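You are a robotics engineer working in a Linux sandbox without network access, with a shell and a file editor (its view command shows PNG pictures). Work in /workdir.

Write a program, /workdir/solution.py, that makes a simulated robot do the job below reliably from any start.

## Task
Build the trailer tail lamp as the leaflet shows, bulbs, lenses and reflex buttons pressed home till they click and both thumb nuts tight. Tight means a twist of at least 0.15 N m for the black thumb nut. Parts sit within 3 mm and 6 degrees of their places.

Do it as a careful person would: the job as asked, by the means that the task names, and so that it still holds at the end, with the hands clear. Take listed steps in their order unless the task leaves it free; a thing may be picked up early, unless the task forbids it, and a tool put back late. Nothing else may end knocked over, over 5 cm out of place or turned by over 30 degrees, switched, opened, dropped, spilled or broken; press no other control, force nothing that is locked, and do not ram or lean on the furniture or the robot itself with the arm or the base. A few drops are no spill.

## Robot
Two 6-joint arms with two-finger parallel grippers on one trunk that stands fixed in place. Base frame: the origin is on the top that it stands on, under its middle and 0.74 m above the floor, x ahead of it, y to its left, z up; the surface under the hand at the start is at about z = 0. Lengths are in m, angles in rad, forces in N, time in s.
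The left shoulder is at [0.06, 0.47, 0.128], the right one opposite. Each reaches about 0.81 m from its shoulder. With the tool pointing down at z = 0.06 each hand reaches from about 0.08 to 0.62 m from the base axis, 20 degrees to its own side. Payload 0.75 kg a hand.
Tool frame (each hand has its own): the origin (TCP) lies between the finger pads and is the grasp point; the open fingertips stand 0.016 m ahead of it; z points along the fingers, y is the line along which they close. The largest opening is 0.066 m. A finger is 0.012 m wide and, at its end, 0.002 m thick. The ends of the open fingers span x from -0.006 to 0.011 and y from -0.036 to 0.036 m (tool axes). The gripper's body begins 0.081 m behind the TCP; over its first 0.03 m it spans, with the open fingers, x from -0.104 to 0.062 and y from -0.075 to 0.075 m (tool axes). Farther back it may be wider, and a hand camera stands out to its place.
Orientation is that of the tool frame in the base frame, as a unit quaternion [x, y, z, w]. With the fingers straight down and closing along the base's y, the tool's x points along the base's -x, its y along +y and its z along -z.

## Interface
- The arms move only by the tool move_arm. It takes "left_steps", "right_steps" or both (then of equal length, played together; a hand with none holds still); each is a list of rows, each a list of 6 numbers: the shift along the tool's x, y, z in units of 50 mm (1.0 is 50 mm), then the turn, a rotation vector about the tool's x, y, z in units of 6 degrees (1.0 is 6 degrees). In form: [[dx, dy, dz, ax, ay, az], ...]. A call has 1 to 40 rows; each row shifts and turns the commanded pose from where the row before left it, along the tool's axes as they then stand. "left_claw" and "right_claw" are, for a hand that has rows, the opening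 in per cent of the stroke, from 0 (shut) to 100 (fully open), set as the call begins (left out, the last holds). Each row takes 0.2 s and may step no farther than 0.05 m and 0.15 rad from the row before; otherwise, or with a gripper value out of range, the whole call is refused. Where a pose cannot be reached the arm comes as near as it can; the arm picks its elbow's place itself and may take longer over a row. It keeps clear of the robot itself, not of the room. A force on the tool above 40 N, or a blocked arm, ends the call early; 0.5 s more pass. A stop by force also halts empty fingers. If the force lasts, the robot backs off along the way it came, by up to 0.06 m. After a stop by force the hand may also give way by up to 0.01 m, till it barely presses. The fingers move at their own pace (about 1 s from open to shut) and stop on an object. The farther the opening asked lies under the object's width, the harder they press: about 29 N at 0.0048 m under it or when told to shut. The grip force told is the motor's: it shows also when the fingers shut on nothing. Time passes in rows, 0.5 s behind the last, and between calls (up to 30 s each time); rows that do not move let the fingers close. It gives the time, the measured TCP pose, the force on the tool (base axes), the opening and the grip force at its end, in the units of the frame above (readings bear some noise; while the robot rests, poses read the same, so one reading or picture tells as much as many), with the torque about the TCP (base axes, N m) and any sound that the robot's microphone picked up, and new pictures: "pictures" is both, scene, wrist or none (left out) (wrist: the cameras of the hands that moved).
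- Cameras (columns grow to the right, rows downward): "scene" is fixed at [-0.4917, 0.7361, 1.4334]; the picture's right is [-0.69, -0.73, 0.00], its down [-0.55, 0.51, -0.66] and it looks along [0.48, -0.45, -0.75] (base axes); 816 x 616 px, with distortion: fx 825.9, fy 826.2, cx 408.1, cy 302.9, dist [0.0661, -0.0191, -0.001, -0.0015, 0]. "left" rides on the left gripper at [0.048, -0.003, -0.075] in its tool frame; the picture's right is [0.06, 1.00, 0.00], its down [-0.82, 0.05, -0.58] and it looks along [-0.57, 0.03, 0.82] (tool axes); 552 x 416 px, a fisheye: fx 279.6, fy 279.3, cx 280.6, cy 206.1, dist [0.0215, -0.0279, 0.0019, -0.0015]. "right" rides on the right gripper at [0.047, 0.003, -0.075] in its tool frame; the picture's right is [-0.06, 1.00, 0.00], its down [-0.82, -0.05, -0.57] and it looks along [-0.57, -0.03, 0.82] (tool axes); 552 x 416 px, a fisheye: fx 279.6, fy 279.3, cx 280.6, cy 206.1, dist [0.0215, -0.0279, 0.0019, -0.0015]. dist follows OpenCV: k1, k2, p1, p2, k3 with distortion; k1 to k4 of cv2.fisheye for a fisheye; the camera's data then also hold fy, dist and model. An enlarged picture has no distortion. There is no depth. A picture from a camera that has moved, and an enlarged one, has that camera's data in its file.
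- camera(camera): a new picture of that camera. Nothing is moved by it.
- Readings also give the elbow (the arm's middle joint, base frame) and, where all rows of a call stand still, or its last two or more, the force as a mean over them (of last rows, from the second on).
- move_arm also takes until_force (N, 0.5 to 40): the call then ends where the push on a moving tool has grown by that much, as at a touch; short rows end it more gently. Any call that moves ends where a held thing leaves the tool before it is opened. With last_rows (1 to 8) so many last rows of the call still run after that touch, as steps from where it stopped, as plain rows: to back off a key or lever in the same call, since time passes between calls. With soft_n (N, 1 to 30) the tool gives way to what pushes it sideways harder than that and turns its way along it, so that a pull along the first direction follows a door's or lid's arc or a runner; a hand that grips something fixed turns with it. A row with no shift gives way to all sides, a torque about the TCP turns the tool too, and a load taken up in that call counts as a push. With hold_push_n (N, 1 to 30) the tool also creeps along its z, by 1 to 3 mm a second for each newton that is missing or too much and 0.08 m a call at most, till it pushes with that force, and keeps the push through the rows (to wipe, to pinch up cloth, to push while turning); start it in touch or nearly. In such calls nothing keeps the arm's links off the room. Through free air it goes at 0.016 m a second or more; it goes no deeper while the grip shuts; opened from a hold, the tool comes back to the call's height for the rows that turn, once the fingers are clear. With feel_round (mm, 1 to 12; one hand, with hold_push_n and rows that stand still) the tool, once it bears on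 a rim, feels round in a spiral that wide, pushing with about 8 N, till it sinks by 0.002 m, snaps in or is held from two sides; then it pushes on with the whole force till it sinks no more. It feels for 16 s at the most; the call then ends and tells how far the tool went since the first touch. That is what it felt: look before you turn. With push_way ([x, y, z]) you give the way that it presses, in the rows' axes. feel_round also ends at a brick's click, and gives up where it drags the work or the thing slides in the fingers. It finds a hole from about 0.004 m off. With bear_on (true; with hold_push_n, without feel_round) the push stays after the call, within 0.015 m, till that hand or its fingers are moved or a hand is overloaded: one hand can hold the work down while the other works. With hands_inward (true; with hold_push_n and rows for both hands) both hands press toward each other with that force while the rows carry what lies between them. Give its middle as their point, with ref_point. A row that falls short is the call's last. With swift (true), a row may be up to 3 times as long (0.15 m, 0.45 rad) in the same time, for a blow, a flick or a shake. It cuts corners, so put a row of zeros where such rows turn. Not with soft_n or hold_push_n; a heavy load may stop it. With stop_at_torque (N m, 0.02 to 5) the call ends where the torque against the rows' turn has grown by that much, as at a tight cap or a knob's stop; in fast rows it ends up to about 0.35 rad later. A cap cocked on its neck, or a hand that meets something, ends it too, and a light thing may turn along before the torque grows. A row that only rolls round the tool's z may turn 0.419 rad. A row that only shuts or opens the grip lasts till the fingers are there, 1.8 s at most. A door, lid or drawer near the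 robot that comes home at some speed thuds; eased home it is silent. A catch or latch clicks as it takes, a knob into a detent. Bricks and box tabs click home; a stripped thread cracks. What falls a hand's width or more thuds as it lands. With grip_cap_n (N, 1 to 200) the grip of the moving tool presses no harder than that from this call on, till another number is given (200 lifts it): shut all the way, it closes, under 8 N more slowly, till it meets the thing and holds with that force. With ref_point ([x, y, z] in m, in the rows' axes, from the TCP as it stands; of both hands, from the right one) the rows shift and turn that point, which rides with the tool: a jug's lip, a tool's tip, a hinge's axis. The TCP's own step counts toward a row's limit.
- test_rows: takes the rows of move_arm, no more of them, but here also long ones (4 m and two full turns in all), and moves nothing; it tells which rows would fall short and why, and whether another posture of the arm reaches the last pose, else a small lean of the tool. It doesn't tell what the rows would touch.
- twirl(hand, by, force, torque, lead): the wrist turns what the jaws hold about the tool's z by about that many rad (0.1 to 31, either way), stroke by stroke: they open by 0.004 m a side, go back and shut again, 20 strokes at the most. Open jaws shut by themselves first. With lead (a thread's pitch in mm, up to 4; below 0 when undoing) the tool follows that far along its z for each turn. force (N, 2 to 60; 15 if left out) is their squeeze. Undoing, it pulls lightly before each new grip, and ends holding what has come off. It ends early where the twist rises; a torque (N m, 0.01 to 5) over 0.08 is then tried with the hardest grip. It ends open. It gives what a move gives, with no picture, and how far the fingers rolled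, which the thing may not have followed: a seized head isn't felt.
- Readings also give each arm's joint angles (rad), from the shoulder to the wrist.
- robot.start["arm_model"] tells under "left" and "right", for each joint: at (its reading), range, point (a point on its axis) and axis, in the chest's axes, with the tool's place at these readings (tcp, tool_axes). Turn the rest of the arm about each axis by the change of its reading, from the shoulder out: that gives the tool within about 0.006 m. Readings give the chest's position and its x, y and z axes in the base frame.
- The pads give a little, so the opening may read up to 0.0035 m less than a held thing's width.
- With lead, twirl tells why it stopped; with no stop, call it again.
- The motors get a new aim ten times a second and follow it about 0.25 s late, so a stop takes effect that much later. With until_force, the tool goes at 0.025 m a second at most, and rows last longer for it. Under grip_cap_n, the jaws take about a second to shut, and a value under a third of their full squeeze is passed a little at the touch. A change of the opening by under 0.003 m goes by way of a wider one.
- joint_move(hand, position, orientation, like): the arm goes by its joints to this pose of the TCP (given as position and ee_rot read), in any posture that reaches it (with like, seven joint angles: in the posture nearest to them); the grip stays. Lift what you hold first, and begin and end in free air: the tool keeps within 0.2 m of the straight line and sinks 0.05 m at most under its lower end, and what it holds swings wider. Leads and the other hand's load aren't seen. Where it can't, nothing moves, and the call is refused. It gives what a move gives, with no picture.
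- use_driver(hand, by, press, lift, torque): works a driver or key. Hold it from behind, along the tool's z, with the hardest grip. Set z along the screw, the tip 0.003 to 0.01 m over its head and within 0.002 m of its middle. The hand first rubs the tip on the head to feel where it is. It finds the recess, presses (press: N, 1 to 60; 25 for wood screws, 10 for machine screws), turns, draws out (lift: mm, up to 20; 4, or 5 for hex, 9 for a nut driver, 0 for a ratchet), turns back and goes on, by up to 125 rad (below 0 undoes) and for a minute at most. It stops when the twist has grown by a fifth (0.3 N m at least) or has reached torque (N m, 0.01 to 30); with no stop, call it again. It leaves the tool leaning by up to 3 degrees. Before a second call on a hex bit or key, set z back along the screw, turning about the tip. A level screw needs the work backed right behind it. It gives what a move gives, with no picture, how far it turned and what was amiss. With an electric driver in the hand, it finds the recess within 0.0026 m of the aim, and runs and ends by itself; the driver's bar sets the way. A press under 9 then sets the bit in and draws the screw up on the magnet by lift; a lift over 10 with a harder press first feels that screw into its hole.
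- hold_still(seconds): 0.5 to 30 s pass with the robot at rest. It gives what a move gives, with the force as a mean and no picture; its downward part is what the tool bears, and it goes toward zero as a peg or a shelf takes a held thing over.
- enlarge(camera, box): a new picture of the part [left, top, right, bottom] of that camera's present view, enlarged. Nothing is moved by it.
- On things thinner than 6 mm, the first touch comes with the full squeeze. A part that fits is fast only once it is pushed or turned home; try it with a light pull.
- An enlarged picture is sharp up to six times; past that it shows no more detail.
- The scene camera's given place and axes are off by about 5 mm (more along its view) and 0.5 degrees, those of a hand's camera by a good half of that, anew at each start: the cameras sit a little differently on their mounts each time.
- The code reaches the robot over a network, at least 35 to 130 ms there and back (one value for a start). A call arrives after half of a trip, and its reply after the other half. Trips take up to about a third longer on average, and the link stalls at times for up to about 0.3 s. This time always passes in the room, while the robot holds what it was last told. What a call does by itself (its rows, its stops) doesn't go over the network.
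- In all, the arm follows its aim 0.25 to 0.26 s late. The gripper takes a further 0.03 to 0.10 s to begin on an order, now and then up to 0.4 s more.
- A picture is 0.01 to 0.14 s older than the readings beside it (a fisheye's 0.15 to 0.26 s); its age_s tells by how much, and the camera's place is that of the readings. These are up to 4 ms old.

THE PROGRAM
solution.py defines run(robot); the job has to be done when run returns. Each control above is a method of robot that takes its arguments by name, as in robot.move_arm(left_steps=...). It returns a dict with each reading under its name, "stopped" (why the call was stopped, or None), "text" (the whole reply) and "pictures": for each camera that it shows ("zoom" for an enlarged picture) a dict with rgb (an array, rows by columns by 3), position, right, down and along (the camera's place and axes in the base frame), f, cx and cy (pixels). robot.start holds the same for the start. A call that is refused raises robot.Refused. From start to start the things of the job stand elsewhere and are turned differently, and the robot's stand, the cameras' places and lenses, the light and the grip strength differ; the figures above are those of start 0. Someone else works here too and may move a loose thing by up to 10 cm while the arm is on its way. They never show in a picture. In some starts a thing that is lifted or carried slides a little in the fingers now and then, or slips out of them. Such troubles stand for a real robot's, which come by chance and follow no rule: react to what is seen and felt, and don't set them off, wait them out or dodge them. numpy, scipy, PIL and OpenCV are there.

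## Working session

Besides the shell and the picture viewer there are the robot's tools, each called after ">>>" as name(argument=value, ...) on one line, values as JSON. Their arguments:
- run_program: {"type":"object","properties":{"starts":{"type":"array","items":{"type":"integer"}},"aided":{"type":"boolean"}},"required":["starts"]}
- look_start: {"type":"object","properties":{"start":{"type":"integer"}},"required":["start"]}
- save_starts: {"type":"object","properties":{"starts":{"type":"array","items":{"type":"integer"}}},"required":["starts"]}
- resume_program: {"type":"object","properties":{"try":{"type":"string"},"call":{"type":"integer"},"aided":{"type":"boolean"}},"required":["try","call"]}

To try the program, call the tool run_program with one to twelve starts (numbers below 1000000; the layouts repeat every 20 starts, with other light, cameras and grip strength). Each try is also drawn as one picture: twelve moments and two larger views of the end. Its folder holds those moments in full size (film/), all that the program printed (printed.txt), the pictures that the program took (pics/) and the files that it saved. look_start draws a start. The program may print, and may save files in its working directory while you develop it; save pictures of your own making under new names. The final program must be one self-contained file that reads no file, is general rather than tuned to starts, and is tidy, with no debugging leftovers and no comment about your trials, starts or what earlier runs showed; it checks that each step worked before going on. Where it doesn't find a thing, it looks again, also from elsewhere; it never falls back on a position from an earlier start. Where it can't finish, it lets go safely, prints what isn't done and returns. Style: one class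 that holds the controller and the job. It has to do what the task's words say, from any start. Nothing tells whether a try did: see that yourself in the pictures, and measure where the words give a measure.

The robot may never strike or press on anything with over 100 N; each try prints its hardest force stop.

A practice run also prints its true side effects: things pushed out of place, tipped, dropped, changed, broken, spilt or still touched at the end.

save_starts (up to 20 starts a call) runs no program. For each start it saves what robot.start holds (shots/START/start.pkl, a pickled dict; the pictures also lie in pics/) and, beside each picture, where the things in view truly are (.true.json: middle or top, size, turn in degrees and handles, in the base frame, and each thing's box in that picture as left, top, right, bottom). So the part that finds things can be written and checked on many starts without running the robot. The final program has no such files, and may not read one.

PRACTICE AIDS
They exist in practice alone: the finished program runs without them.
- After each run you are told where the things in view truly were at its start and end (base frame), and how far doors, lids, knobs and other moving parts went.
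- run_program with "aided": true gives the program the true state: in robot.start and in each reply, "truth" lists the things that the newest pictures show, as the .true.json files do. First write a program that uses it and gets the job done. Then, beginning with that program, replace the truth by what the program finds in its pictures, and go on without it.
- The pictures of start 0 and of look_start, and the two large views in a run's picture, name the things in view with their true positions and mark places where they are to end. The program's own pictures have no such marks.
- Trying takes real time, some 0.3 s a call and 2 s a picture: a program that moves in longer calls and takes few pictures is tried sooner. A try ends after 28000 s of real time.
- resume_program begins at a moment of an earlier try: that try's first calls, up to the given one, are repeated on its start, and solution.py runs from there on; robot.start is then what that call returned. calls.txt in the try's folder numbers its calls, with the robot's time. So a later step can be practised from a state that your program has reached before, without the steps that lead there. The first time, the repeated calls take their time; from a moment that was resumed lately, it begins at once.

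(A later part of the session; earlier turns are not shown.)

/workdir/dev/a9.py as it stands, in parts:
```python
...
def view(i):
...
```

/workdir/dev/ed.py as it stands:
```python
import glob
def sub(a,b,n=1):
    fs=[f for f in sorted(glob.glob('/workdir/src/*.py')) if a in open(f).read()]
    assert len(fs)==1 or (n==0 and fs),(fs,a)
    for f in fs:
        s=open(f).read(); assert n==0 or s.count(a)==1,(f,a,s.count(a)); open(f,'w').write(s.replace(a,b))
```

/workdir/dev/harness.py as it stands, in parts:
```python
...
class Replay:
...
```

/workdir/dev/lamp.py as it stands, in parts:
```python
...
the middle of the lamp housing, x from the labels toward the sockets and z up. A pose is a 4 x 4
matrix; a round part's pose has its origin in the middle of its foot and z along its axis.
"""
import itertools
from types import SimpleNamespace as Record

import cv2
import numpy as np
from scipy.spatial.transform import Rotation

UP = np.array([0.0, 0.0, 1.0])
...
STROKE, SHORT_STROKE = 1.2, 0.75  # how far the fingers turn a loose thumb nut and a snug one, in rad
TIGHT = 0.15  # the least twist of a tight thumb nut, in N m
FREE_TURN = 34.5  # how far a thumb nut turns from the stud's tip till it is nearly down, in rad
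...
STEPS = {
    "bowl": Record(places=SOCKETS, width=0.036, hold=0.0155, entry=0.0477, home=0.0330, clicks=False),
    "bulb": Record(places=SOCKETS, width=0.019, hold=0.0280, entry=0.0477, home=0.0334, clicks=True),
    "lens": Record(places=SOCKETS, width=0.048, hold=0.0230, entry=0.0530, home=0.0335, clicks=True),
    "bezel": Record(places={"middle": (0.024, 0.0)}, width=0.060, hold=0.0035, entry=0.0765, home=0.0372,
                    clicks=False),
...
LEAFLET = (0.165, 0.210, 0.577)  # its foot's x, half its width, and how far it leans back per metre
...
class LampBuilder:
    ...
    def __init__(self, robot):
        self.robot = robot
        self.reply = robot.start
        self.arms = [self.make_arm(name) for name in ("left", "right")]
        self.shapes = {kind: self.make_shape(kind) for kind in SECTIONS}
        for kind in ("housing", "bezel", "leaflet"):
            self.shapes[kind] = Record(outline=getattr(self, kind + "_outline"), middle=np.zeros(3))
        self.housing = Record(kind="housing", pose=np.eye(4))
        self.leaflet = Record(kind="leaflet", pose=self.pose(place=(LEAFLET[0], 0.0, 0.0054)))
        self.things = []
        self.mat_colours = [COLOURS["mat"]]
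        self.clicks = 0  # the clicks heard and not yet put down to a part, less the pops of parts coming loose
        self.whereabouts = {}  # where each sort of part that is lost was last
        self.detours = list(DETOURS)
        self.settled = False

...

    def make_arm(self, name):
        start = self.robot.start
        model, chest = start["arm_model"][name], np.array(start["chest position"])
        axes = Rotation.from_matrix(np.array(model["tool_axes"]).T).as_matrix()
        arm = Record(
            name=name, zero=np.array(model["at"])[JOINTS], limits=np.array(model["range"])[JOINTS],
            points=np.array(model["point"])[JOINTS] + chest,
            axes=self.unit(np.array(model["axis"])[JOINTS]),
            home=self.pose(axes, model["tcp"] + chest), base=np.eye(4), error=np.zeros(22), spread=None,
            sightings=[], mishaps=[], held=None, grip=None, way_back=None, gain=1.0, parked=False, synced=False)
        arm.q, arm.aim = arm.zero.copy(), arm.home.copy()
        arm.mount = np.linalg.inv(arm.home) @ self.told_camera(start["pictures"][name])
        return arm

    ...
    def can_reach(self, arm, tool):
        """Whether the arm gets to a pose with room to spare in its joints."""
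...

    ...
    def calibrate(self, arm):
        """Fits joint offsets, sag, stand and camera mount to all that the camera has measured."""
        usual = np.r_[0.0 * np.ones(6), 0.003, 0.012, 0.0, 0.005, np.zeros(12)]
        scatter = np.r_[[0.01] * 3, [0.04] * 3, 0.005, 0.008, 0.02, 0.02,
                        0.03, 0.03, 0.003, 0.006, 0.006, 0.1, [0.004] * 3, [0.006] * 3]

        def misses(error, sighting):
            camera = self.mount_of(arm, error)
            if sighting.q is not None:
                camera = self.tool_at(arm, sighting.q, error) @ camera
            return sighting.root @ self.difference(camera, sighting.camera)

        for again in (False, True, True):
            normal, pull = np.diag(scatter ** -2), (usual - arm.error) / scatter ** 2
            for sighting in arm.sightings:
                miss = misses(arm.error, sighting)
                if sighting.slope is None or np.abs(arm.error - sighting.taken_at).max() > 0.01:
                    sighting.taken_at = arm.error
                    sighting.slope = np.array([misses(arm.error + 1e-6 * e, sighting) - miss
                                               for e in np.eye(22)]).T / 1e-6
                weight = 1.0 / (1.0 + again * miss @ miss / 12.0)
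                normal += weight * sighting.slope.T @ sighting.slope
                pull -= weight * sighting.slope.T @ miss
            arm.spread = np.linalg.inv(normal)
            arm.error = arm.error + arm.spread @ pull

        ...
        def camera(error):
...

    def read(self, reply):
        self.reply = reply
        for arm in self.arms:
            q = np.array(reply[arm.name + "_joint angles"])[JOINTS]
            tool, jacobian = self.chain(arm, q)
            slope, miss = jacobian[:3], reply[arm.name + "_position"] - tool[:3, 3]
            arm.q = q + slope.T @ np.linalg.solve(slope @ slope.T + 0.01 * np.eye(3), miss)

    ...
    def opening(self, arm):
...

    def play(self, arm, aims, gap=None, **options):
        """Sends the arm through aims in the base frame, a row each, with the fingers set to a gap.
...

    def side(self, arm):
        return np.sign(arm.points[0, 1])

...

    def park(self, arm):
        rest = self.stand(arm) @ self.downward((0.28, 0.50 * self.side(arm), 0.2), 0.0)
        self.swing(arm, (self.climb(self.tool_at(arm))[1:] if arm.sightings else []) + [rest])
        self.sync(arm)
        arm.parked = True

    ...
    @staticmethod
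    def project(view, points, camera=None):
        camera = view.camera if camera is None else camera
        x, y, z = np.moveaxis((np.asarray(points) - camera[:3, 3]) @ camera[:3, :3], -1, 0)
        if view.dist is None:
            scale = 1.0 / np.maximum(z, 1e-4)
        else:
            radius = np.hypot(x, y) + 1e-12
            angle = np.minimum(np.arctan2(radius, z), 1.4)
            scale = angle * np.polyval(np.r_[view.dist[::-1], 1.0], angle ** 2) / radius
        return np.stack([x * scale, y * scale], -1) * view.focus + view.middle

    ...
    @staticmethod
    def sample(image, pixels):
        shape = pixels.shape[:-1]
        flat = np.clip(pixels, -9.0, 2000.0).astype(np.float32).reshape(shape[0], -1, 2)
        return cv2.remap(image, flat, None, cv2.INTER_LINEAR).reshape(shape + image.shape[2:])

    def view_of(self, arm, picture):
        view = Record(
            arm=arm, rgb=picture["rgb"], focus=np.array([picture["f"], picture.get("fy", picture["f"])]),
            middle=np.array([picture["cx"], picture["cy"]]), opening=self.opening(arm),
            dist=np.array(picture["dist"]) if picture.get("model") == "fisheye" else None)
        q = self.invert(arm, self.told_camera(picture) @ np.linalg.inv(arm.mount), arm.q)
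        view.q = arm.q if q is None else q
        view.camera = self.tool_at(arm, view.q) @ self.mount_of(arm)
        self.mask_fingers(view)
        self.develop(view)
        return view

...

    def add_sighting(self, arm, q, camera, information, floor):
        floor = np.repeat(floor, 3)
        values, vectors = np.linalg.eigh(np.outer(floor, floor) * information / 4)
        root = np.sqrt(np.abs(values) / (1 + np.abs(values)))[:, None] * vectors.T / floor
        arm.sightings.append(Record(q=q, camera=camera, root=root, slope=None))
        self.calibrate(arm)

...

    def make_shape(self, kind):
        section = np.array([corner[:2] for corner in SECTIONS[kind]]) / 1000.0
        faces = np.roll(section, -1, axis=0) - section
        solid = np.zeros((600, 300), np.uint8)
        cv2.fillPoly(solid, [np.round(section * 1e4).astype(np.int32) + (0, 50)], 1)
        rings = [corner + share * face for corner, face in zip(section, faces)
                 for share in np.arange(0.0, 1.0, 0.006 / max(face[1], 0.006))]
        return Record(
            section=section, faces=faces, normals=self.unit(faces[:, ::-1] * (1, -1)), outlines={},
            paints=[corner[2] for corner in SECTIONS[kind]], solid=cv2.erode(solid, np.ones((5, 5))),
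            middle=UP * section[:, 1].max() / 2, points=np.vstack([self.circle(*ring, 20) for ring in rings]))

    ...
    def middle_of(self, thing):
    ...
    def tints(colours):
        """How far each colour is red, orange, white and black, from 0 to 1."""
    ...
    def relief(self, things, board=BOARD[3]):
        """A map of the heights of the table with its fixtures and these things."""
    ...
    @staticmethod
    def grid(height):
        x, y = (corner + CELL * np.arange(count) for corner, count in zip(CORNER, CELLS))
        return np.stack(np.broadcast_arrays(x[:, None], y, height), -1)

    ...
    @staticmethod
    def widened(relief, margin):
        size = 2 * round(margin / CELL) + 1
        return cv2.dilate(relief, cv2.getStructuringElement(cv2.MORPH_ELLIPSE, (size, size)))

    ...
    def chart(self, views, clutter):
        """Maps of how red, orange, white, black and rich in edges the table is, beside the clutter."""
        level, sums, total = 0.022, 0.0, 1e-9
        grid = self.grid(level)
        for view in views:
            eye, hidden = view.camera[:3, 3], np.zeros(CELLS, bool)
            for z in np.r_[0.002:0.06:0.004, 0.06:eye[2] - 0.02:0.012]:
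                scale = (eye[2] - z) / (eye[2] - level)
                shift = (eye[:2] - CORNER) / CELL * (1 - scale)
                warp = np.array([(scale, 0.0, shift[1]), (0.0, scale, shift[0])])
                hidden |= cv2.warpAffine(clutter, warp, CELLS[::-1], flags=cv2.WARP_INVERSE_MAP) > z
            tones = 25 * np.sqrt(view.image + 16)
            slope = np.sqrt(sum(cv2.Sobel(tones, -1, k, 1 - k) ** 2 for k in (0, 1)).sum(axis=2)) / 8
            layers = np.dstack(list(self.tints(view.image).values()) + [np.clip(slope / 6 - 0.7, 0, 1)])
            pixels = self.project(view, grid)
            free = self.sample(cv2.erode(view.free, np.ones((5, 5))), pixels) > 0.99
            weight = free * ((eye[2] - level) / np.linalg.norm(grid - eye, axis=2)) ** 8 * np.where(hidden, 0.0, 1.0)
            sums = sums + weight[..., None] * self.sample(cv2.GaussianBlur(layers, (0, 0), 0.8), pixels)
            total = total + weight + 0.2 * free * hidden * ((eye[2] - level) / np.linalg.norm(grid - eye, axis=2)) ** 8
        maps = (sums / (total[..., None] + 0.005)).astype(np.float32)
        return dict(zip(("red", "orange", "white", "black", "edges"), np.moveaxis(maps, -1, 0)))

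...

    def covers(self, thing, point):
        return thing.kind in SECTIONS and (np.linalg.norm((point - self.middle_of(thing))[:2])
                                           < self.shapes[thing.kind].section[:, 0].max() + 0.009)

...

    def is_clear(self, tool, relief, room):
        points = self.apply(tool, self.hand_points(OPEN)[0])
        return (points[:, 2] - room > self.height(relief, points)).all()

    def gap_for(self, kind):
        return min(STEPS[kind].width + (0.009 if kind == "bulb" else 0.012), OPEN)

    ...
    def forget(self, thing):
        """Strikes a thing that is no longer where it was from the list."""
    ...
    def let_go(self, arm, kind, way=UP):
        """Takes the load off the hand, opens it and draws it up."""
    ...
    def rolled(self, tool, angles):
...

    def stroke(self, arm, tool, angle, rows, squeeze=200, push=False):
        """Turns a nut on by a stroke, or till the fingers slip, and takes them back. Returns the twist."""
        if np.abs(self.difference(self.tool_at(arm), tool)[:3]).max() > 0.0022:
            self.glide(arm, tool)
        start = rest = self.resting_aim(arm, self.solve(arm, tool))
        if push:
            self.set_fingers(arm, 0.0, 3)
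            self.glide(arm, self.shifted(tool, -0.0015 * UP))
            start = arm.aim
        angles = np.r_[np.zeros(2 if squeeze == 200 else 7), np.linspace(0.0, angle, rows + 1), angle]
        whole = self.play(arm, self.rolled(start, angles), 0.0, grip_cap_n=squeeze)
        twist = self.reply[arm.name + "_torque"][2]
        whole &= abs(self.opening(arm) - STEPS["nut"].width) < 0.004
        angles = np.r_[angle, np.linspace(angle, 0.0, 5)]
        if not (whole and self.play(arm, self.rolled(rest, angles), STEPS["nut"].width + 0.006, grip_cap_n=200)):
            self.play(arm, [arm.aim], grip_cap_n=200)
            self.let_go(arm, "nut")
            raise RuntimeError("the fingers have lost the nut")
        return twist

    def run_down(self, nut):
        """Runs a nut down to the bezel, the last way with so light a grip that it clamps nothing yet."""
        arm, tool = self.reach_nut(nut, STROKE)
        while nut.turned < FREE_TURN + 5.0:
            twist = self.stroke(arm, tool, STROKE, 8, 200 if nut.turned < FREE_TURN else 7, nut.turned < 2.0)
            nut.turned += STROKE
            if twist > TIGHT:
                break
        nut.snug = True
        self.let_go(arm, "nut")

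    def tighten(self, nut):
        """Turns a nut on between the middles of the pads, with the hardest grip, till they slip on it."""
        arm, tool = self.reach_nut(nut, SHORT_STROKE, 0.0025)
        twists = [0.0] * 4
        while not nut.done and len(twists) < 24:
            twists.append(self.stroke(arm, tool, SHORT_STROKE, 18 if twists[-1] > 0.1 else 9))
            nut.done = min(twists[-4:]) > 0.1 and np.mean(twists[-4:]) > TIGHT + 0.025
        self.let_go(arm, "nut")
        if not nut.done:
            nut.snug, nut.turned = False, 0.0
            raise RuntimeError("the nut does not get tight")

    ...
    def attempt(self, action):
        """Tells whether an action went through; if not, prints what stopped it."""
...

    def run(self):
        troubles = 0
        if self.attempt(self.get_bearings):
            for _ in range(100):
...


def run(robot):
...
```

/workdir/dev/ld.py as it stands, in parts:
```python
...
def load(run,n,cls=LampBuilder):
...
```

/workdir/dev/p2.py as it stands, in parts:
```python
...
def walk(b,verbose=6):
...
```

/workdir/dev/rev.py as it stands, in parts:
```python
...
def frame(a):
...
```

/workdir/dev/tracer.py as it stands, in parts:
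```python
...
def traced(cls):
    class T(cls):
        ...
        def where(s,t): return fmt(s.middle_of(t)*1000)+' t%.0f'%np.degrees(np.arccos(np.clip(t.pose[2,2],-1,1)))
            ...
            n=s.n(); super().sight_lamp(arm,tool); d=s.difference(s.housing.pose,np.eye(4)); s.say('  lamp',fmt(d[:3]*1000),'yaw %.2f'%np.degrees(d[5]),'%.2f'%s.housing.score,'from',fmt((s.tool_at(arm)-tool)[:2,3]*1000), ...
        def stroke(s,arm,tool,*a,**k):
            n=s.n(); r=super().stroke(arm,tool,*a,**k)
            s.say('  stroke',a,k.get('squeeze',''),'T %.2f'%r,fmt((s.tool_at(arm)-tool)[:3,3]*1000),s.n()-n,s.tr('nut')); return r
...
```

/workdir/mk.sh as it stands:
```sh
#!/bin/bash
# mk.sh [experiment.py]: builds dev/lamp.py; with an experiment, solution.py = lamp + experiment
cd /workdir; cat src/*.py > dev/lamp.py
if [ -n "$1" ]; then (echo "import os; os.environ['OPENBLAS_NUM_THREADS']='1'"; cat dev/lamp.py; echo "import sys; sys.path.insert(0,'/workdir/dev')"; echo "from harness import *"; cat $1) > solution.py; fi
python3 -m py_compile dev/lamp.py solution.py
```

>>> resume_program(try="036_start62", call=599, aided=true)

```text
start 62: the program ran to its end; ended at 1718 s after 506 calls; force stops 0; side effects: none; picture: runs/039_start62/film.png
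truly, at the start (base frame, m): silver reflector bowl middle [0.222, 0.148, 0.019], turned 153.0 degrees; silver reflector bowl middle [0.381, 0.356, 0.019], turned 176.0 degrees; silver reflector bowl middle [0.454, -0.097, 0.019], turned 79.0 degrees; lamp bezel middle [0.225, -0.035, 0.023], turned -90.0 degrees; orange bulb middle [0.516, 0.359, 0.009], turned 90.0 degrees; amber lens middle [0.351, -0.406, 0.031], turned -90.0 degrees; red bulb middle [0.323, 0.178, 0.028], turned 121.0 degrees; red lens middle [0.358, -0.274, 0.031], turned 91.0 degrees; white bulb middle [0.552, 0.226, 0.019], turned -171.0 degrees; frosted white lens middle [0.459, 0.001, 0.031], turned 2.0 degrees; black thumb nut middle [0.242, -0.216, 0.017], turned -34.0 degrees; red reflex button middle [0.416, 0.176, 0.019], turned 5.0 degrees; black thumb nut middle [0.417, -0.207, 0.017], turned -98.0 degrees; red reflex button middle [0.331, 0.277, 0.019], turned -160.0 degrees; tail lamp housing middle [0.35, -0.035, 0.032], turned -90.0 degrees; tail lamp job board middle [0.325, -0.035, 0.011], turned -90.0 degrees
truly, at the end (base frame, m): lamp bezel middle [0.374, -0.036, 0.039], turned 90.0 degrees; amber lens middle [0.374, 0.037, 0.055], turned -4.0 degrees; red lens middle [0.374, -0.035, 0.055], turned 105.0 degrees; frosted white lens middle [0.375, -0.107, 0.055], turned 2.0 degrees; black thumb nut middle [0.374, 0.086, 0.049], turned 171.0 degrees; red reflex button middle [0.31, 0.081, 0.028], turned 4.0 degrees; black thumb nut middle [0.375, -0.156, 0.049], turned -126.0 degrees; red reflex button middle [0.311, -0.151, 0.028], turned -135.0 degrees
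Trouble: no bezel can be taken.
Trouble: the nut is no longer where it was.
The lamp is built.
```

```bash
cd /workdir; grep -v stroke runs/039_start62/trace.txt | cut -c1-200 | head -60; cd dev; python3 n4.py ../runs/039_start62 8 16 bezel right | cut -c1-200;  python3 n4.py ../runs/039_start62 8 16 bezel left | cut -c1-200
```

```text
599 == advance ('bezel', 'middle') t=812 real 0
605   NO PLAN bezel/None ('bezel', 'middle')
610   lower 40:(0.1 0.3 39.5 F2) 20:(0.1 0.2 20.7 F2) 8:(0.0 0.4 8.7 F3) 0:(0.3 0.7 -0.5 F3)
612   TROUBLE RuntimeError('no bezel can be taken')
612 == advance ('bezel', 'middle') t=832 real 19
630 stock 6 views; bezel/None [-56.2 -13.4 21.7] t15 0.69 ; missing [] 
636   plan bezel/None middle right 10.1 lean 17 roll 29 str 0.493 -> SEAT lean 5 roll -143 str 0.540
639   lower 45:(-12.5 -1.0 45.9 F4) 36:(-10.0 -2.3 33.9 F2)
641   last look [0.4 -0.2 -0.0] 0.61
644   lower 21:(-5.2 -0.6 20.9 F3) 9:(-2.2 -0.3 8.0 F2) 0:(-0.1 -0.1 -0.6 F2)
646   picked, opening 0.0586
649   lamp [-0.1 0.2 0.0] yaw 0.19 0.72 from [-2.6 -10.6] calls 3
650   grip [2.2 0.0 12.1] moved [-0.1 0.1 4.2] [0.1 -0.4 -0.3] 0.72 0.72 0.48 0.72
657   lower 52:(-0.9 0.3 54.3 F2) 43:(0.5 -0.4 41.6 F3) 34:(1.3 0.4 37.6 F2) 28:(0.1 0.8 27.0 F2) 22:(0.3 0.7 21.3 F3) 16:(0.2 0.6 20.7 F3)
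661   lamp [-0.2 0.1 -0.1] yaw 0.06 0.73 from [-3.5 -8.6] calls 3
662   grip [2.1 0.1 16.4] moved [-0.3 0.1 -0.1] [0.0 -0.1 0.1] 0.70 0.70 0.70 0.43
672   lower 52:(-0.2 -1.2 49.9 F-2) 43:(-0.9 -0.7 41.7 F2) 34:(-0.4 -0.4 34.6 F3) 28:(-0.4 -0.5 28.6 F3) 22:(-0.3 -0.3 22.3 F2) 16:(-0.1 -0.5 16.3 F2) 10:(0.2 -0.5 11.4 F3) 4:(0.0 -0.5 4.7 F2) -2:(0.2
677   seat bezel/None True 0.63 [-0.1 -0.2 1.1] t1 | 0.59 [0.1 -0.4 3.0] t2 | 0.40 [-0.2 -0.6 6.4] t4
677 == advance ('nut', 'left') t=914 real 121
685   inspect right [-107.7 -181.0 16.8] -> nut/black [-107.9 -180.8 17.8] t0 0.90 
685   plan nut/black right right 0.1 lean 0 roll -4 str 0.335 -> SEAT lean 0 roll 25 str 0.472
688   lower 47:(-0.0 0.9 48.2 F4) 37:(1.2 0.1 37.7 F4)
690   TROUBLE RuntimeError('the nut is no longer where it was')
690 == advance ('nut', 'left') t=933 real 138
708 stock 6 views; nut/black [-120.1 -124.7 13.8] t4 0.88 ; missing [] 
714   inspect right [67.4 -172.1 16.5] -> nut/black [67.1 -171.6 18.4] t0 0.91 
714   plan nut/black right right 0.1 lean 0 roll 4 str 0.461 -> SEAT lean 0 roll 25 str 0.472
717   lower 47:(0.0 -0.1 47.7 F4) 37:(0.0 -0.2 36.8 F3)
719   last look [0.1 -0.4 -0.3] 0.81
722   lower 22:(-1.5 -0.7 22.0 F3) 9:(-0.1 0.2 9.8 F3) 0:(0.0 -0.1 -0.3 F3)
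724   picked, opening 0.0238
727   lamp [0.4 0.1 0.1] yaw 0.01 0.83 from [13.1 44.8] calls 3
728   grip [1.8 0.0 9.9] moved [-0.5 -0.2 0.6] [0.0 -0.7 0.0] 0.89 0.88 0.89 0.10
734   lower 34:(-2.0 -0.9 34.3 F3) 21:(-1.8 -1.2 21.9 F4) 12:(-1.0 -0.4 12.2 F3) 3:(-0.5 -0.4 3.9 F4) -2:(-0.1 -0.7 0.7 F5)
739   seat nut/black True 0.65 [-0.3 -0.0 1.1] t3 | 0.69 [-0.2 -0.2 1.7] t4 | 0.38 [-1.5 -0.5 15.8] t3
739 == advance ('nut', 'left') t=996 real 211
744   lamp [0.7 0.3 -0.3] yaw -0.10 0.86 from [-5.3 8.1] calls 5
749   lower 35:(1.2 -0.3 35.8 F4) 20:(0.8 -0.6 19.2 F2) 8:(-0.2 -0.0 8.2 F4) 0:(-0.2 0.3 -1.2 F3)
818   HEARD pop
822 == advance ('nut', 'left') t=1193 real 636
830   inspect right [-120.1 -124.7 13.8] -> nut/black [-120.2 -125.4 17.6] t0 0.90 
830   plan nut/black left right 5.5 lean 0 roll -1 str 0.373 -> spot [-92.0 68.0 9.0] t0 lean 0 roll -18 str 0.555
833   lower 47:(-0.3 0.5 48.1 F4) 37:(-0.1 0.3 37.6 F4)
835   last look [0.1 -0.0 -0.0] 0.84
838   lower 22:(-0.1 0.6 23.2 F3) 9:(0.1 0.8 11.0 F2) 0:(0.4 0.2 1.8 F3)
840   picked, opening 0.0238
843   grip [2.7 0.0 12.4] moved [-0.0 -0.2 0.2] [-0.0 -0.0 -0.0] 0.80 0.78 0.81 0.73
847   lower 40:(-0.1 -0.1 39.4 F3) 20:(0.6 0.9 19.6 F3) 7:(0.2 0.4 6.3 F2) -2:(0.3 0.8 0.9 F13)
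850 == advance ('nut', 'left') t=1234 real 683
858   inspect left [-91.7 68.8 17.7] -> nut/black [-91.2 69.4 18.0] t0 0.90 
858   plan nut/black left left 0.1 lean 0 roll 5 str 0.492 -> SEAT lean 0 roll -20 str 0.522
861   lower 47:(-0.1 0.4 48.0 F3) 37:(0.1 0.2 38.6 F3)
863   last look [-0.2 0.5 -0.2] 0.81
866   lower 22:(-0.6 -0.6 22.6 F4) 9:(-0.3 -1.0 9.8 F3) 0:(0.3 -0.3 -0.6 F3)
868   picked, opening 0.0238
871   lamp [0.2 0.1 0.1] yaw -0.05 0.82 from [13.4 -44.9] calls 3
872   grip [2.3 0.0 9.8] moved [-0.4 0.8 0.1] [0.3 0.2 0.0] 0.81 0.81 0.80 0.25
878   lower 34:(-0.1 -0.4 34.9 F4) 21:(0.2 -0.3 22.6 F3) 12:(-0.3 0.5 12.0 F4) 3:(0.5 0.3 3.3 F4) -2:(0.8 1.1 0.9 F15)
883   seat nut/black True 0.55 [1.0 0.2 1.9] t6 | 0.61 [0.9 0.3 2.3] t6 | 0.36 [-0.5 0.7 15.9] t4
883 == advance ('nut', 'left') t=1279 real 733
8 move 6 cNone q6 -0.57 [303.9 -50.5  76.1] F [1.5 1.9 2.5] T 0.04 o0.0 g22 bez[300, -48, 24] y-81 t2  
9 move 3 cNone q6 -0.57 [303.8 -50.7  57.4] F [1.2 1.7 2. ] T -0.03 o0.0 g21 bez[300, -48, 24] y-81 t2  
10 move 2 cNone q6 -0.57 [303.7 -50.5  45.4] F [1.6 1.9 3. ] T -0.01 o0.0 g22 bez[300, -48, 24] y-81 t2  
11 move 2 cNone q6 -0.57 [303.9 -50.3  36.2] F [1.  2.3 2.9] T -0.04 o0.0 g22 bez[300, -48, 24] y-81 t2  
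12 move 10 cNone q6 -0.50 [267.3 -50.3  36.1] F [ 4.9 10.1 -1.4] T -0.01 o0.0 g22 bez[293, -48, 23] y-82 t15  
13 move 6 cNone q6 -0.50 [266.2 -50.6  75.9] F [-0.2 -1.  -4. ] T 0.02 o0.0 g22 bez[293, -48, 23] y-82 t15  
14 move 17 c100 q6 1.33 [217.1 -37.3 152.6] F [ 0.1 -0.4 -4.8] T 0.04 o65.5 g0 bez[293, -48, 23] y-82 t15  
15 hold 0 cNone q6 1.33 [216.8 -37.1 153.2] F [ 0.3  0.  -4.3] T 0.04 o65.5 g0 bez[293, -48, 23] y-82 t15  
8 move 0 cNone q6 -0.11 [272.6 500.8 197.9] F [-0.5  0.3  0.7] T 0.0 o65.5 g0 bez[300, -48, 24] y-81 t2  
9 move 0 cNone q6 -0.11 [272.6 500.8 197.9] F [ 0.2 -0.3  0.7] T -0.02 o65.5 g0 bez[300, -48, 24] y-81 t2  
10 move 0 cNone q6 -0.11 [272.6 500.8 197.8] F [-1.3  0.   0.3] T 0.01 o65.5 g0 bez[300, -48, 24] y-81 t2  
11 move 0 cNone q6 -0.11 [272.5 500.8 197.8] F [-0.7  0.7  0. ] T -0.01 o65.5 g0 bez[300, -48, 24] y-81 t2  
12 move 0 cNone q6 -0.11 [272.5 500.8 197.7] F [-0.2  0.1  0.1] T 0.01 o65.5 g0 bez[293, -48, 23] y-82 t15  
13 move 0 cNone q6 -0.11 [272.5 500.8 197.7] F [0.  0.3 0.2] T -0.02 o65.5 g0 bez[293, -48, 23] y-82 t15  
14 move 0 cNone q6 -0.11 [272.5 500.8 197.6] F [-0.9 -0.2  0.1] T -0.03 o65.5 g0 bez[293, -48, 23] y-82 t15  
15 hold 0 cNone q6 -0.11 [272.5 500.8 197.6] F [-1.  -0.5  0. ] T 0.02 o65.5 g0 bez[293, -48, 23] y-82 t15  
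```

```bash
cd /workdir; PYTHONPATH=dev python3 - <<'E'
from ed import sub
sub('''        confirmed = expected and np.abs(thing.pose - expected.pose)[:3, 2:].dot((0.02, 1.0)).max() < 0.005
        return thing if max(thing.score, (thing.score + expected.score) / 2 if confirmed else 0.0) > 0.58 else None
''','''        if expected and np.linalg.norm(self.middle_of(thing) - point) < 0.004:
            thing.score = max(thing.score, (thing.score + expected.score) / 2)
        return thing if thing.score > 0.58 else None
''')
E
./mk.sh; awk 'length>118 {print FILENAME": "FNR": "length": "$0}' src/*.py; python3 -m pyflakes dev/lamp.py 2>&1 | head; python3 - <<'E'
import ast,re
s=open('/workdir/dev/lamp.py').read(); t=ast.parse(s)
c=[n for n in t.body if isinstance(n,ast.ClassDef)][0]
for f in c.body:
    if isinstance(f,ast.FunctionDef):
        n=len(re.findall(r'\b'+f.name+r'\b',s))
        if n<2 or not ast.get_docstring(f): print(f.name,n,f.end_lineno-f.lineno+1,'' if ast.get_docstring(f) else 'nodoc')
for n in t.body:
    if isinstance(n,ast.Assign):
        for name in [x.id for x in ast.walk(n.targets[0]) if isinstance(x,ast.Name)]:
            if len(re.findall(r'\b'+name+r'\b',s))<2: print('unused',name)
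E
```

```text
src/40_eyes.py: 262: 124:         corners = np.array([(z * LEAFLET[2], side * LEAFLET[1], z) for side, z in ((-1, 0.15), (-1, 0), (1, 0), (1, 0.15))])
src/50_parts.py: 160: 120:             tints, free = self.tints(self.sample(view.image, pixels)[:, 0]), self.sample(view.free, pixels)[:, 0] > 0.99
src/60_world.py: 87: 119:             total = total + weight + 0.2 * free * hidden * ((eye[2] - level) / np.linalg.norm(grid - eye, axis=2)) ** 8
src/65_plan.py: 11: 126:             points += itertools.product(np.linspace(x0, x1, 3), np.outer((1, -1), (y0 + 500 * gap, y1 + 500 * gap)).flat, [z])
src/65_plan.py: 37: 119:         return [(self.widened(relief, margin), cost) for margin, cost in ((0.002, np.inf), (0.004, 3.0), (0.008, 1.0))]
src/65_plan.py: 75: 119:                 if costs[row] < best.cost and self.can_reach(arm, picks[row]) and self.can_reach(arm, puts[rows][row]):
src/65_plan.py: 100: 121:         level = (self.widened(relief, radius + 0.016) + self.widened(-relief, radius + 0.016) < 0.001) & (relief < 0.012)
python3.13: No module named pyflakes
__init__ 1 15 nodoc
pose 140 4 nodoc
turn 34 2 nodoc
unit 25 3 nodoc
apply 16 2 nodoc
nudged 4 2 nodoc
shifted 28 2 nodoc
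make_arm 2 13 nodoc
shoulder 14 2 nodoc
read 2 7 nodoc
opening 12 2 nodoc
set_fingers 5 2 nodoc
side 29 2 nodoc
other 26 2 nodoc
park 4 5 nodoc
told_camera 3 3 nodoc
project 12 10 nodoc
sample 14 4 nodoc
view_of 3 11 nodoc
look_at 4 2 nodoc
add_sighting 3 6 nodoc
contrast 3 2 nodoc
leaflet_outline 1 7 
circle 10 3 nodoc
make_shape 2 11 nodoc
middle_of 12 2 nodoc
block 5 2 nodoc
drum 10 2 nodoc
grid 18 3 nodoc
height 34 3 nodoc
widened 12 3 nodoc
covers 6 3 nodoc
is_clear 4 3 nodoc
gap_for 5 2 nodoc
nearest_arm 7 2 nodoc
rolled 3 2 nodoc
run 4 13 nodoc
```

```bash
cd /workdir; cp dev/lamp.py /tmp/lamp_before.py; PYTHONPATH=dev python3 - <<'E'
from ed import sub
sub('''matrix; a round part's pose has its origin in the middle of its foot and z along its axis.
"""''','''matrix; a round part's pose has its origin in the middle of its foot and z along its axis.

The arms first calibrate themselves against the housing and survey the table. Then, step by step,
a part is measured from close by, taken up, measured again in the fingers and put home, if need be
by way of a place on the table. A part that is lost is searched for, and its step is done again.

A "thing" is a record of a part: its kind, colour, pose and the score of its last measurement, and,
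once it is in the lamp, its slot (kind, name of the place) and whether that slot is done.
"""''')
sub('''        for kind in ("housing", "bezel", "leaflet"):
            self.shapes[kind] = Record(outline=getattr(self, kind + "_outline"), middle=np.zeros(3))
''','''        outlines = {"housing": self.housing_outline, "bezel": self.bezel_outline, "leaflet": self.leaflet_outline}
        self.shapes.update({kind: Record(outline=outline, middle=np.zeros(3)) for kind, outline in outlines.items()})
''')
sub('''        corners = np.array([(z * LEAFLET[2], side * LEAFLET[1], z) for side, z in ((-1, 0.15), (-1, 0), (1, 0), (1, 0.15))])
''','''        corners = np.array([(z * LEAFLET[2], side * LEAFLET[1], z)
                            for side, z in ((-1, 0.15), (-1, 0.0), (1, 0.0), (1, 0.15))])
''')
sub('''            tints, free = self.tints(self.sample(view.image, pixels)[:, 0]), self.sample(view.free, pixels)[:, 0] > 0.99
''','''            tints = self.tints(self.sample(view.image, pixels)[:, 0])
            free = self.sample(view.free, pixels)[:, 0] > 0.99
''')
sub('''            weight = free * ((eye[2] - level) / np.linalg.norm(grid - eye, axis=2)) ** 8 * np.where(hidden, 0.0, 1.0)
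            sums = sums + weight[..., None] * self.sample(cv2.GaussianBlur(layers, (0, 0), 0.8), pixels)
            total = total + weight + 0.2 * free * hidden * ((eye[2] - level) / np.linalg.norm(grid - eye, axis=2)) ** 8
''','''            weight = free * ((eye[2] - level) / np.linalg.norm(grid - eye, axis=2)) ** 8
            sums = sums + (weight * ~hidden)[..., None] * self.sample(cv2.GaussianBlur(layers, (0, 0), 0.8), pixels)
            total = total + weight * np.where(hidden, 0.2, 1.0)
''')
sub('''            points += itertools.product(np.linspace(x0, x1, 3), np.outer((1, -1), (y0 + 500 * gap, y1 + 500 * gap)).flat, [z])
''','''            ys = [side * (y + 500 * gap) for side in (1, -1) for y in (y0, y1)]
            points += itertools.product(np.linspace(x0, x1, 3), ys, [z])
''')
sub('''        return [(self.widened(relief, margin), cost) for margin, cost in ((0.002, np.inf), (0.004, 3.0), (0.008, 1.0))]
''','''        margins = ((0.002, np.inf), (0.004, 3.0), (0.008, 1.0))
        return [(self.widened(relief, margin), cost) for margin, cost in margins]
''')
sub('''                if costs[row] < best.cost and self.can_reach(arm, picks[row]) and self.can_reach(arm, puts[rows][row]):
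                    best = Record(cost=costs[row], arm=arm, pick=picks[row], put=puts[rows][row], end=end, slot=None)
''','''                pick, put = picks[row], puts[rows][row]
                if costs[row] < best.cost and self.can_reach(arm, pick) and self.can_reach(arm, put):
                    best = Record(cost=costs[row], arm=arm, pick=pick, put=put, end=end, slot=None)
''')
sub('''        level = (self.widened(relief, radius + 0.016) + self.widened(-relief, radius + 0.016) < 0.001) & (relief < 0.012)
''','''        roughness = self.widened(relief, radius + 0.016) + self.widened(-relief, radius + 0.016)
        level = (roughness < 0.001) & (relief < 0.012)
''')
def doc(sig,text):
    sub(sig+'\n',sig+'\n        """'+text+'"""\n')
doc('    def make_arm(self, name):','An arm\'s model, what is known of its errors, and what it aims at and holds.')
doc('    def read(self, reply):','Takes in the joint angles, refined by the tool\'s position, which is told more finely.')
doc('    def side(self, arm):','1 for the left arm, -1 for the right one.')
doc('    def park(self, arm):','Lifts the hand and takes it out to its own side, clear of the work.')
doc('    def project(view, points, camera=None):','The pixels at which a view shows points of the work frame.')
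doc('    def sample(image, pixels):','An image\'s values at these pixels.')
doc('    def view_of(self, arm, picture):','A picture together with its lens, its camera\'s true pose and its masks.')
doc('    def add_sighting(self, arm, q, camera, information, floor):','Recalibrates with a measured camera pose, trusted no further than a floor of (shift, turn).')
doc('    def make_shape(self, kind):','A round part\'s section with its faces, and a cloud of points on its surface.')
doc('    def grid(height):','The points of the work frame that the cells of a map stand for.')
doc('    def widened(relief, margin):','A map in which each cell has the greatest value within a margin.')
doc('    def covers(self, thing, point):','Whether a point lies over or under a round part, or right beside it.')
doc('    def is_clear(self, tool, relief, room):','Whether the open hand keeps this much room above a relief.')
doc('    def gap_for(self, kind):','How far the fingers open round a part.')
doc('    def run(self):','Does the job, going over a step again when it fails, and ends with the hands clear.') 
sub('''    def stroke(self, arm, tool, angle, rows, squeeze=200, push=False):
''','''    def stroke(self, arm, nut, tool, angle, rows, squeeze=HARDEST, push=False):
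''')
sub('''        angles = np.r_[np.zeros(2 if squeeze == 200 else 7), np.linspace(0.0, angle, rows + 1), angle]
        whole = self.play(arm, self.rolled(start, angles), 0.0, grip_cap_n=squeeze)
        twist = self.reply[arm.name + "_torque"][2]
        whole &= abs(self.opening(arm) - STEPS["nut"].width) < 0.004
        angles = np.r_[angle, np.linspace(angle, 0.0, 5)]
        if not (whole and self.play(arm, self.rolled(rest, angles), STEPS["nut"].width + 0.006, grip_cap_n=200)):
            self.play(arm, [arm.aim], grip_cap_n=200)
            self.let_go(arm, "nut")
            raise RuntimeError("the fingers have lost the nut")
        return twist
''','''        forth = np.r_[np.zeros(2 if squeeze == HARDEST else 7), np.linspace(0.0, angle, rows + 1), angle]
        whole = self.play(arm, self.rolled(start, forth), 0.0, grip_cap_n=squeeze)
        twist, gap, width = self.reply[arm.name + "_torque"][2], self.opening(arm), STEPS["nut"].width
        back = self.rolled(rest, np.r_[angle, np.linspace(angle, 0.0, 5)])
        if whole and abs(gap - width) < 0.004 and self.play(arm, back, width + 0.006, grip_cap_n=HARDEST):
            return twist
        self.play(arm, [arm.aim], grip_cap_n=HARDEST)
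        self.let_go(arm, "nut")
        if gap < 0.4 * width and not nut.snug:
            self.forget(nut)
        raise RuntimeError("the fingers have lost the nut")
''')
sub('''            twist = self.stroke(arm, tool, STROKE, 8, 200 if nut.turned < FREE_TURN else 7, nut.turned < 2.0)
''','''            squeeze = HARDEST if nut.turned < FREE_TURN else LIGHTEST
            twist = self.stroke(arm, nut, tool, STROKE, 8, squeeze, push=nut.turned < 2.0)
''')
sub('self.stroke(arm, tool, SHORT_STROKE,','self.stroke(arm, nut, tool, SHORT_STROKE,')
sub('''TIGHT = 0.15 ''','''HARDEST, LIGHTEST = 200, 7  # limits for the grip, in N; the first is no limit at all
TIGHT = 0.15 ''')
sub('np.r_[0.0 * np.ones(6), 0.003','np.r_[np.zeros(6), 0.003')
sub('''        """Fits joint offsets, sag, stand and camera mount to all that the camera has measured."""
''','''        """Fits the arm's errors to all that its camera has measured.

        They are six joint offsets, four sags, and a shift and a turn each for the stand and the camera.
        """
''')
E
sed -i 's/def stroke(s,arm,tool,\*a,\*\*k):/def stroke(s,arm,nut,tool,*a,**k):/; s/super().stroke(arm,tool,\*a,\*\*k)/super().stroke(arm,nut,tool,*a,**k)/' dev/tracer.py
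./mk.sh; awk 'length>118 {print FILENAME": "FNR": "length": "$0}' src/*.py; diff /tmp/lamp_before.py dev/lamp.py | grep -c '^[<>]'; sed -n 1,40p dev/lamp.py; cat dev/harness.py
```

```text
88
"""Builds the trailer tail lamp.

Everything is measured with the two hand cameras. The work frame has its origin on the table under
the middle of the lamp housing, x from the labels toward the sockets and z up. A pose is a 4 x 4
matrix; a round part's pose has its origin in the middle of its foot and z along its axis.

The arms first calibrate themselves against the housing and survey the table. Then, step by step,
a part is measured from close by, taken up, measured again in the fingers and put home, if need be
by way of a place on the table. A part that is lost is searched for, and its step is done again.

A "thing" is a record of a part: its kind, colour, pose and the score of its last measurement, and,
once it is in the lamp, its slot (kind, name of the place) and whether that slot is done.
"""
import itertools
from types import SimpleNamespace as Record

import cv2
import numpy as np
from scipy.spatial.transform import Rotation

UP = np.array([0.0, 0.0, 1.0])
JOINTS = [0, 1, 3, 4, 5, 6]  # the third of the seven readings is no joint
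# How far each joint trails its aim, in rad; the shoulder's figures are for each metre of reach.
SAG = np.array([0.0002, -0.051, -0.006, 0.0, -0.001, 0.0])
FRICTION = np.array([0.0028, 0.041, 0.008, 0.001, 0.0045, 0.002])
OPEN, TRAVEL = 0.066, 0.14  # the widest gap of the fingers, and the height at which the hands travel
STROKE, SHORT_STROKE = 1.2, 0.75  # how far the fingers turn a loose thumb nut and a snug one, in rad
HARDEST, LIGHTEST = 200, 7  # limits for the grip, in N; the first is no limit at all
TIGHT = 0.15  # the least twist of a tight thumb nut, in N m
FREE_TURN = 34.5  # how far a thumb nut turns from the stud's tip till it is nearly down, in rad
WIDTHS = (0.003, 0.002, 0.0014, 0.001, 0.0007, 0.0007)  # how far to look for an edge, round by round

# The job board and the housing on it, as (x from, x to, half length in y, top).
BOARD = (-0.190, 0.140, 0.400, 0.009)
APRON = (-0.062, 0.062, 0.140, 0.0177)
BLOCK = (-0.008, 0.056, 0.135, 0.033)
SOCKETS = {"orange": (0.024, 0.072), "red": (0.024, 0.0), "white": (0.024, -0.072)}
STUDS = {"left": (0.024, 0.120), "right": (0.024, -0.120)}
SEATS = {"left": (-0.040, 0.116), "right": (-0.040, -0.116)}

import sys,time,pickle,copy,os
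import numpy as np, cv2
cv2.setNumThreads(1)
np.set_printoptions(linewidth=200,suppress=True,precision=2)
class Rec:
    "records every call and reply, so that a try can be replayed offline"
    def __init__(s,robot): s.r=robot; s.start=robot.start; s.Refused=robot.Refused; s.calls=[]; s.f=open('calls.pkl','wb'); pickle.dump(robot.start,s.f)
    def __getattr__(s,name):
        def call(**kw):
            try: r=getattr(s.r,name)(**kw)
            except s.Refused as e:
                pickle.dump((name,kw,str(e)),s.f); s.calls.append(name); raise
            k=dict(r); k['pictures']={a:{**p,'rgb':cv2.imencode('.png',p['rgb'])[1]} for a,p in (r.get('pictures') or {}).items()}
            pickle.dump((name,kw,k),s.f); s.f.flush(); s.calls.append(name); return r
        return call
class Done(BaseException): pass
class Replay:
    class Refused(Exception): pass
    def __init__(s,run,stop=None): s.f=open(run+'/calls.pkl','rb'); s.start=pickle.load(s.f); s.calls=[]; s.stop=stop
    def next(s):
        if s.stop is not None and len(s.calls)>=s.stop: raise Done
        try: n,kw,r=pickle.load(s.f)
        except EOFError: raise Done
        s.calls.append(n)
        if not isinstance(r,str):
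            for p in r['pictures'].values(): p['rgb']=cv2.imdecode(p['rgb'],1)
        return n,kw,r
    def __getattr__(s,name):
        def call(**kw):
            n,k,r=s.next()
            if n!=name: print('replay diverged at',len(s.calls),n,name); raise Done
            if isinstance(r,str): raise s.Refused(r)
            return r
        return call
import json
def save(b,tag=''):
    "the builder's state, named by the count of calls so far"
    r=b.robot; n=getattr(b,'n0',0)+len(r.calls); d={k:v for k,v in b.__dict__.items() if k!='robot' and not callable(v)}
    pickle.dump(d,open(f'ck{n}.pkl','wb')); print('checkpoint',n,tag)
def restore(cls,robot,run,n):
    b=cls.__new__(cls); b.__dict__.update(pickle.load(open(f'/workdir/runs/{run}/ck{n}.pkl','rb'))); b.robot=Rec(robot); b.n0=n; return b
def truth(s=None):
    if s is None: s=os.getcwd()
    if isinstance(s,str): s=int(s.rstrip('/').split('start')[-1].split('_')[0])
    s%=20
    d=json.load(open(f'/workdir/shots/{s}/pics/000_scene.true.json'))['things']
    for c in ('left','right'):
        for t in json.load(open(f'/workdir/shots/{s}/pics/000_{c}.true.json'))['things']:
            if not any(t['centre']==u['centre'] for u in d): d.append(t)
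    H=np.array([t['centre'] for t in d if 'housing' in t['name']][0])*[1,1,0]
    for t in d: t['c']=np.array(t['centre'])-H
    return d
```

```bash
cd /workdir/dev; cat > u6.py <<'E'
from harness import *
import lamp,tracer,glob
run=sys.argv[1]
ns=sorted(int(f.split('ck')[-1][:-4]) for f in glob.glob(f'../runs/{run}/ck*.pkl'))
T=tracer.traced(lamp.LampBuilder); tracer.LOG[0]=sys.stdout; T.truths=lambda s,k:''
for n,stop in zip(ns,ns[1:]+[99999]):
    R=Replay(f'/workdir/runs/{run}',stop+1); b=T(R); b.n0=0; b.t0=time.time(); b.checkpoint=lambda:None
    model,d=pickle.load(open(f'/workdir/runs/{run}/ck{n}.pkl','rb')); b.__dict__.update(d); [setattr(a.lens,'arm',a) for a in b.arms]
    while len(R.calls)<n: pickle.load(R.f); R.calls.append('x')
    try: b.attempt(b.advance)
    except Done: pass
E
timeout 550 python3 u6.py 036_start63 | grep -v -E "stroke|lower" | cut -c1-170 | tail -90
```

```text
258   inspect left [46.0 184.4 28.5] -> bulb/white [46.4 184.3 28.8] t0 0.94 
258   plan bulb/white white left 4.5 lean 20 roll -1 str 0.379 -> SEAT lean 20 roll -1 str 0.560
263   last look [-0.2 -0.0 -0.0] 0.96
268   picked, opening 0.0176
271   lamp [0.0 -0.6 0.4] yaw -0.10 0.85 from [-12.6 25.7] calls 3
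272   grip [1.7 0.0 10.5] moved [-0.1 -0.3 0.1] [0.1 -0.1 -0.0] 0.93 0.93 0.93 0.33
279   HEARD snap
280   HEARD pop
284   seat bulb/white True 0.71 [-0.4 3.0 2.9] t4 | 0.83 [1.0 0.4 3.3] t2 | 0.56 [1.5 -0.4 11.2] t5
289   lamp [0.1 -0.3 0.3] yaw -0.06 0.83 from [-14.9 24.4] calls 5
294   HEARD snap
295 == advance ('lens', 'orange') t=368 real 13741
303   inspect right [91.5 -196.9 30.9] -> lens/white [91.3 -196.4 31.5] t0 0.79 
303   plan lens/white white right 0.0 lean 0 roll 5 str 0.494 -> SEAT lean 0 roll -3 str 0.539
308   last look [0.0 -0.3 -0.5] 0.66
313   picked, opening 0.0464
316   lamp [0.0 -0.1 0.1] yaw 0.09 0.88 from [4.6 5.9] calls 3
317   grip [1.7 0.0 11.9] moved [0.4 -0.1 -0.4] [-0.1 -0.4 0.1] 0.81 0.83 0.84 0.56
325   HEARD snap
330   seat lens/white True 0.86 [-0.1 -0.0 0.0] t1 | 0.85 [-0.1 -0.0 0.0] t1 | 0.45 [-0.5 -0.2 8.0] t2
330 == advance ('lens', 'orange') t=409 real 13742
338   inspect right [16.5 -372.5 31.6] -> lens/red [17.4 -371.5 31.1] t0 0.85 
338   plan lens/red red right 1.4 lean 10 roll 5 str 0.313 -> SEAT lean 10 roll 3 str 0.561
343   last look [-0.5 -0.3 0.1] 0.84
349   picked, opening 0.0464
352   lamp [0.2 0.1 -0.1] yaw 0.05 0.81 from [3.1 4.9] calls 3
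353   grip [2.1 0.0 11.7] moved [-0.5 -0.1 0.1] [-0.2 -0.2 0.1] 0.89 0.89 0.88 0.55
361   HEARD snap
366   seat lens/red True 0.90 [-0.2 -0.2 0.3] t0 | 0.90 [-0.2 -0.2 0.3] t0 | 0.41 [0.4 0.8 15.4] t2
366 == advance ('lens', 'orange') t=451 real 13743
374   inspect right [-107.9 -201.3 30.4] -> lens/orange [-107.8 -200.7 30.9] t0 0.85 
374   plan lens/orange orange right 8.5 lean 20 roll -28 str 0.293 -> SEAT lean 20 roll -1 str 0.584
379   last look [-0.4 -0.0 -0.2] 0.87
385   picked, opening 0.0468
replay diverged at 386 hold_still move_arm
402 == advance ('bezel', 'middle') t=491 real 13744
410   plan bezel/None middle left 0.8 lean 5 roll -21 str 0.481 -> SEAT lean 5 roll -36 str 0.555
415   last look [0.1 -0.5 -0.7] 0.72
420   TROUBLE RuntimeError('the fingers have missed the bezel')
Trouble: the fingers have missed the bezel.
439 == advance ('nut', 'left') t=537 real 13745
447   inspect right [-38.5 -177.0 16.8] -> nut/black [-38.9 -176.7 18.0] t0 0.90 
447   plan nut/black right right 0.1 lean 0 roll -1 str 0.412 -> SEAT lean 0 roll 20 str 0.503
452   last look [-0.1 0.0 -0.3] 0.82
457   picked, opening 0.0238
460   lamp [0.1 -0.1 0.2] yaw -0.04 0.83 from [17.5 46.1] calls 3
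461   grip [2.4 0.0 10.0] moved [0.4 -0.1 0.5] [0.1 -1.0 0.0] 0.85 0.85 0.85 0.84
472   seat nut/black True 0.70 [0.6 -0.3 1.6] t3 | 0.76 [0.4 -0.4 2.1] t3 | 0.37 [-0.1 -0.3 15.1] t3
472 == advance ('nut', 'left') t=578 real 13746
477   lamp [0.4 -0.0 -0.4] yaw -0.05 0.88 from [-4.9 8.6] calls 5
551   HEARD pop
555 == advance ('nut', 'left') t=771 real 13746
563   inspect right [128.1 -132.3 15.9] -> nut/black [127.0 -131.8 18.7] t1 0.84 
563   plan nut/black left right 5.5 lean 1 roll 9 str 0.557 -> spot [-92.0 -4.0 9.0] t0 lean 0 roll -18 str 0.533
568   last look [0.0 -0.4 -0.5] 0.82
573   picked, opening 0.0236
576   grip [0.8 0.0 6.2] moved [-0.2 0.1 0.5] [0.1 -0.5 0.0] 0.85 0.86 0.85 0.85
583 == advance ('nut', 'left') t=810 real 13748
591   inspect left [-92.2 -3.6 17.8] -> nut/black [-91.4 -3.8 18.4] t0 0.90 
591   plan nut/black left left 0.1 lean 0 roll 7 str 0.512 -> SEAT lean 0 roll -23 str 0.484
596   last look [-0.1 0.0 -0.0] 0.86
601   picked, opening 0.0238
604   lamp [0.2 -0.3 0.0] yaw 0.10 0.86 from [15.5 -47.5] calls 3
605   grip [1.5 0.0 10.7] moved [-0.5 -0.1 0.3] [-0.0 -0.2 0.0] 0.85 0.84 0.86 0.49
616   seat nut/black True 0.64 [0.7 0.2 1.9] t4 | 0.65 [0.6 0.3 2.3] t4 | 0.35 [-0.3 0.6 16.0] t4
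616 == advance ('nut', 'left') t=852 real 13749
621   lamp [0.3 -0.5 -0.1] yaw 0.08 0.88 from [3.9 -6.9] calls 5
695   HEARD snap
699 == advance ('nut', 'left') t=1045 real 13749
704   lamp [0.5 -0.9 -0.4] yaw -0.01 0.89 from [-50.6 -32.4] calls 5
725   lamp [0.8 -0.9 0.0] yaw 0.10 0.88 from [-5.8 7.2] calls 5
741 == advance ('button', 'left') t=1131 real 13750
749   inspect left [135.8 314.7 17.4] -> button/red [135.8 315.2 19.4] t0 0.93 
749   plan button/red left left 0.0 lean 0 roll -0 str 0.466 -> SEAT lean 0 roll 13 str 0.441
754   last look [-0.1 0.1 -0.2] 0.98
759   picked, opening 0.0322
762   lamp [0.9 -0.5 0.2] yaw 0.30 0.87 from [38.2 -32.0] calls 3
763   grip [0.6 0.0 9.8] moved [0.5 -0.1 -0.1] [0.1 -1.5 0.0] 0.94 0.94 0.93 0.71
768   HEARD snap
773   seat button/red True 0.99 [0.4 -0.1 0.4] t0 | 0.99 [0.4 -0.1 0.5] t0 | 0.39 [1.2 -0.8 15.0] t3
773 == advance ('button', 'right') t=1172 real 13751
781   inspect left [-199.8 178.1 9.4] -> button/red [-199.4 178.3 11.2] t29 0.93 
781   plan button/red right left 8.9 lean 10 roll -134 str 0.295 -> SEAT lean 20 roll -4 str 0.565
786   last look [-1.1 -0.0 -0.2] 0.90
791   picked, opening 0.0324
794   lamp [0.8 -1.1 0.2] yaw 0.52 0.84 from [34.2 54.9] calls 3
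795   grip [2.5 0.0 10.4] moved [-0.4 -0.4 1.9] [-0.1 -4.0 0.0] 0.79 0.75 0.79 0.75
801   HEARD snap
801   press -4:(0.3 -1.0 0.3 F4) 1
806   seat button/red True 0.97 [-0.0 0.6 1.4] t0 | 0.98 [-0.0 0.6 1.5] t0 | 0.28 [1.6 -1.0 11.5] t3
```

```bash
cd /workdir; ./mk.sh; cp dev/lamp.py solution.py; cp solution.py dev/v1.py; grep -n -E "open\(|import|workdir" solution.py; md5sum solution.py
```

```text
14:import itertools
15:from types import SimpleNamespace as Record
17:import cv2
18:import numpy as np
19:from scipy.spatial.transform import Rotation
9dce6d4de46f3d9375215163021aaddb  solution.py
```

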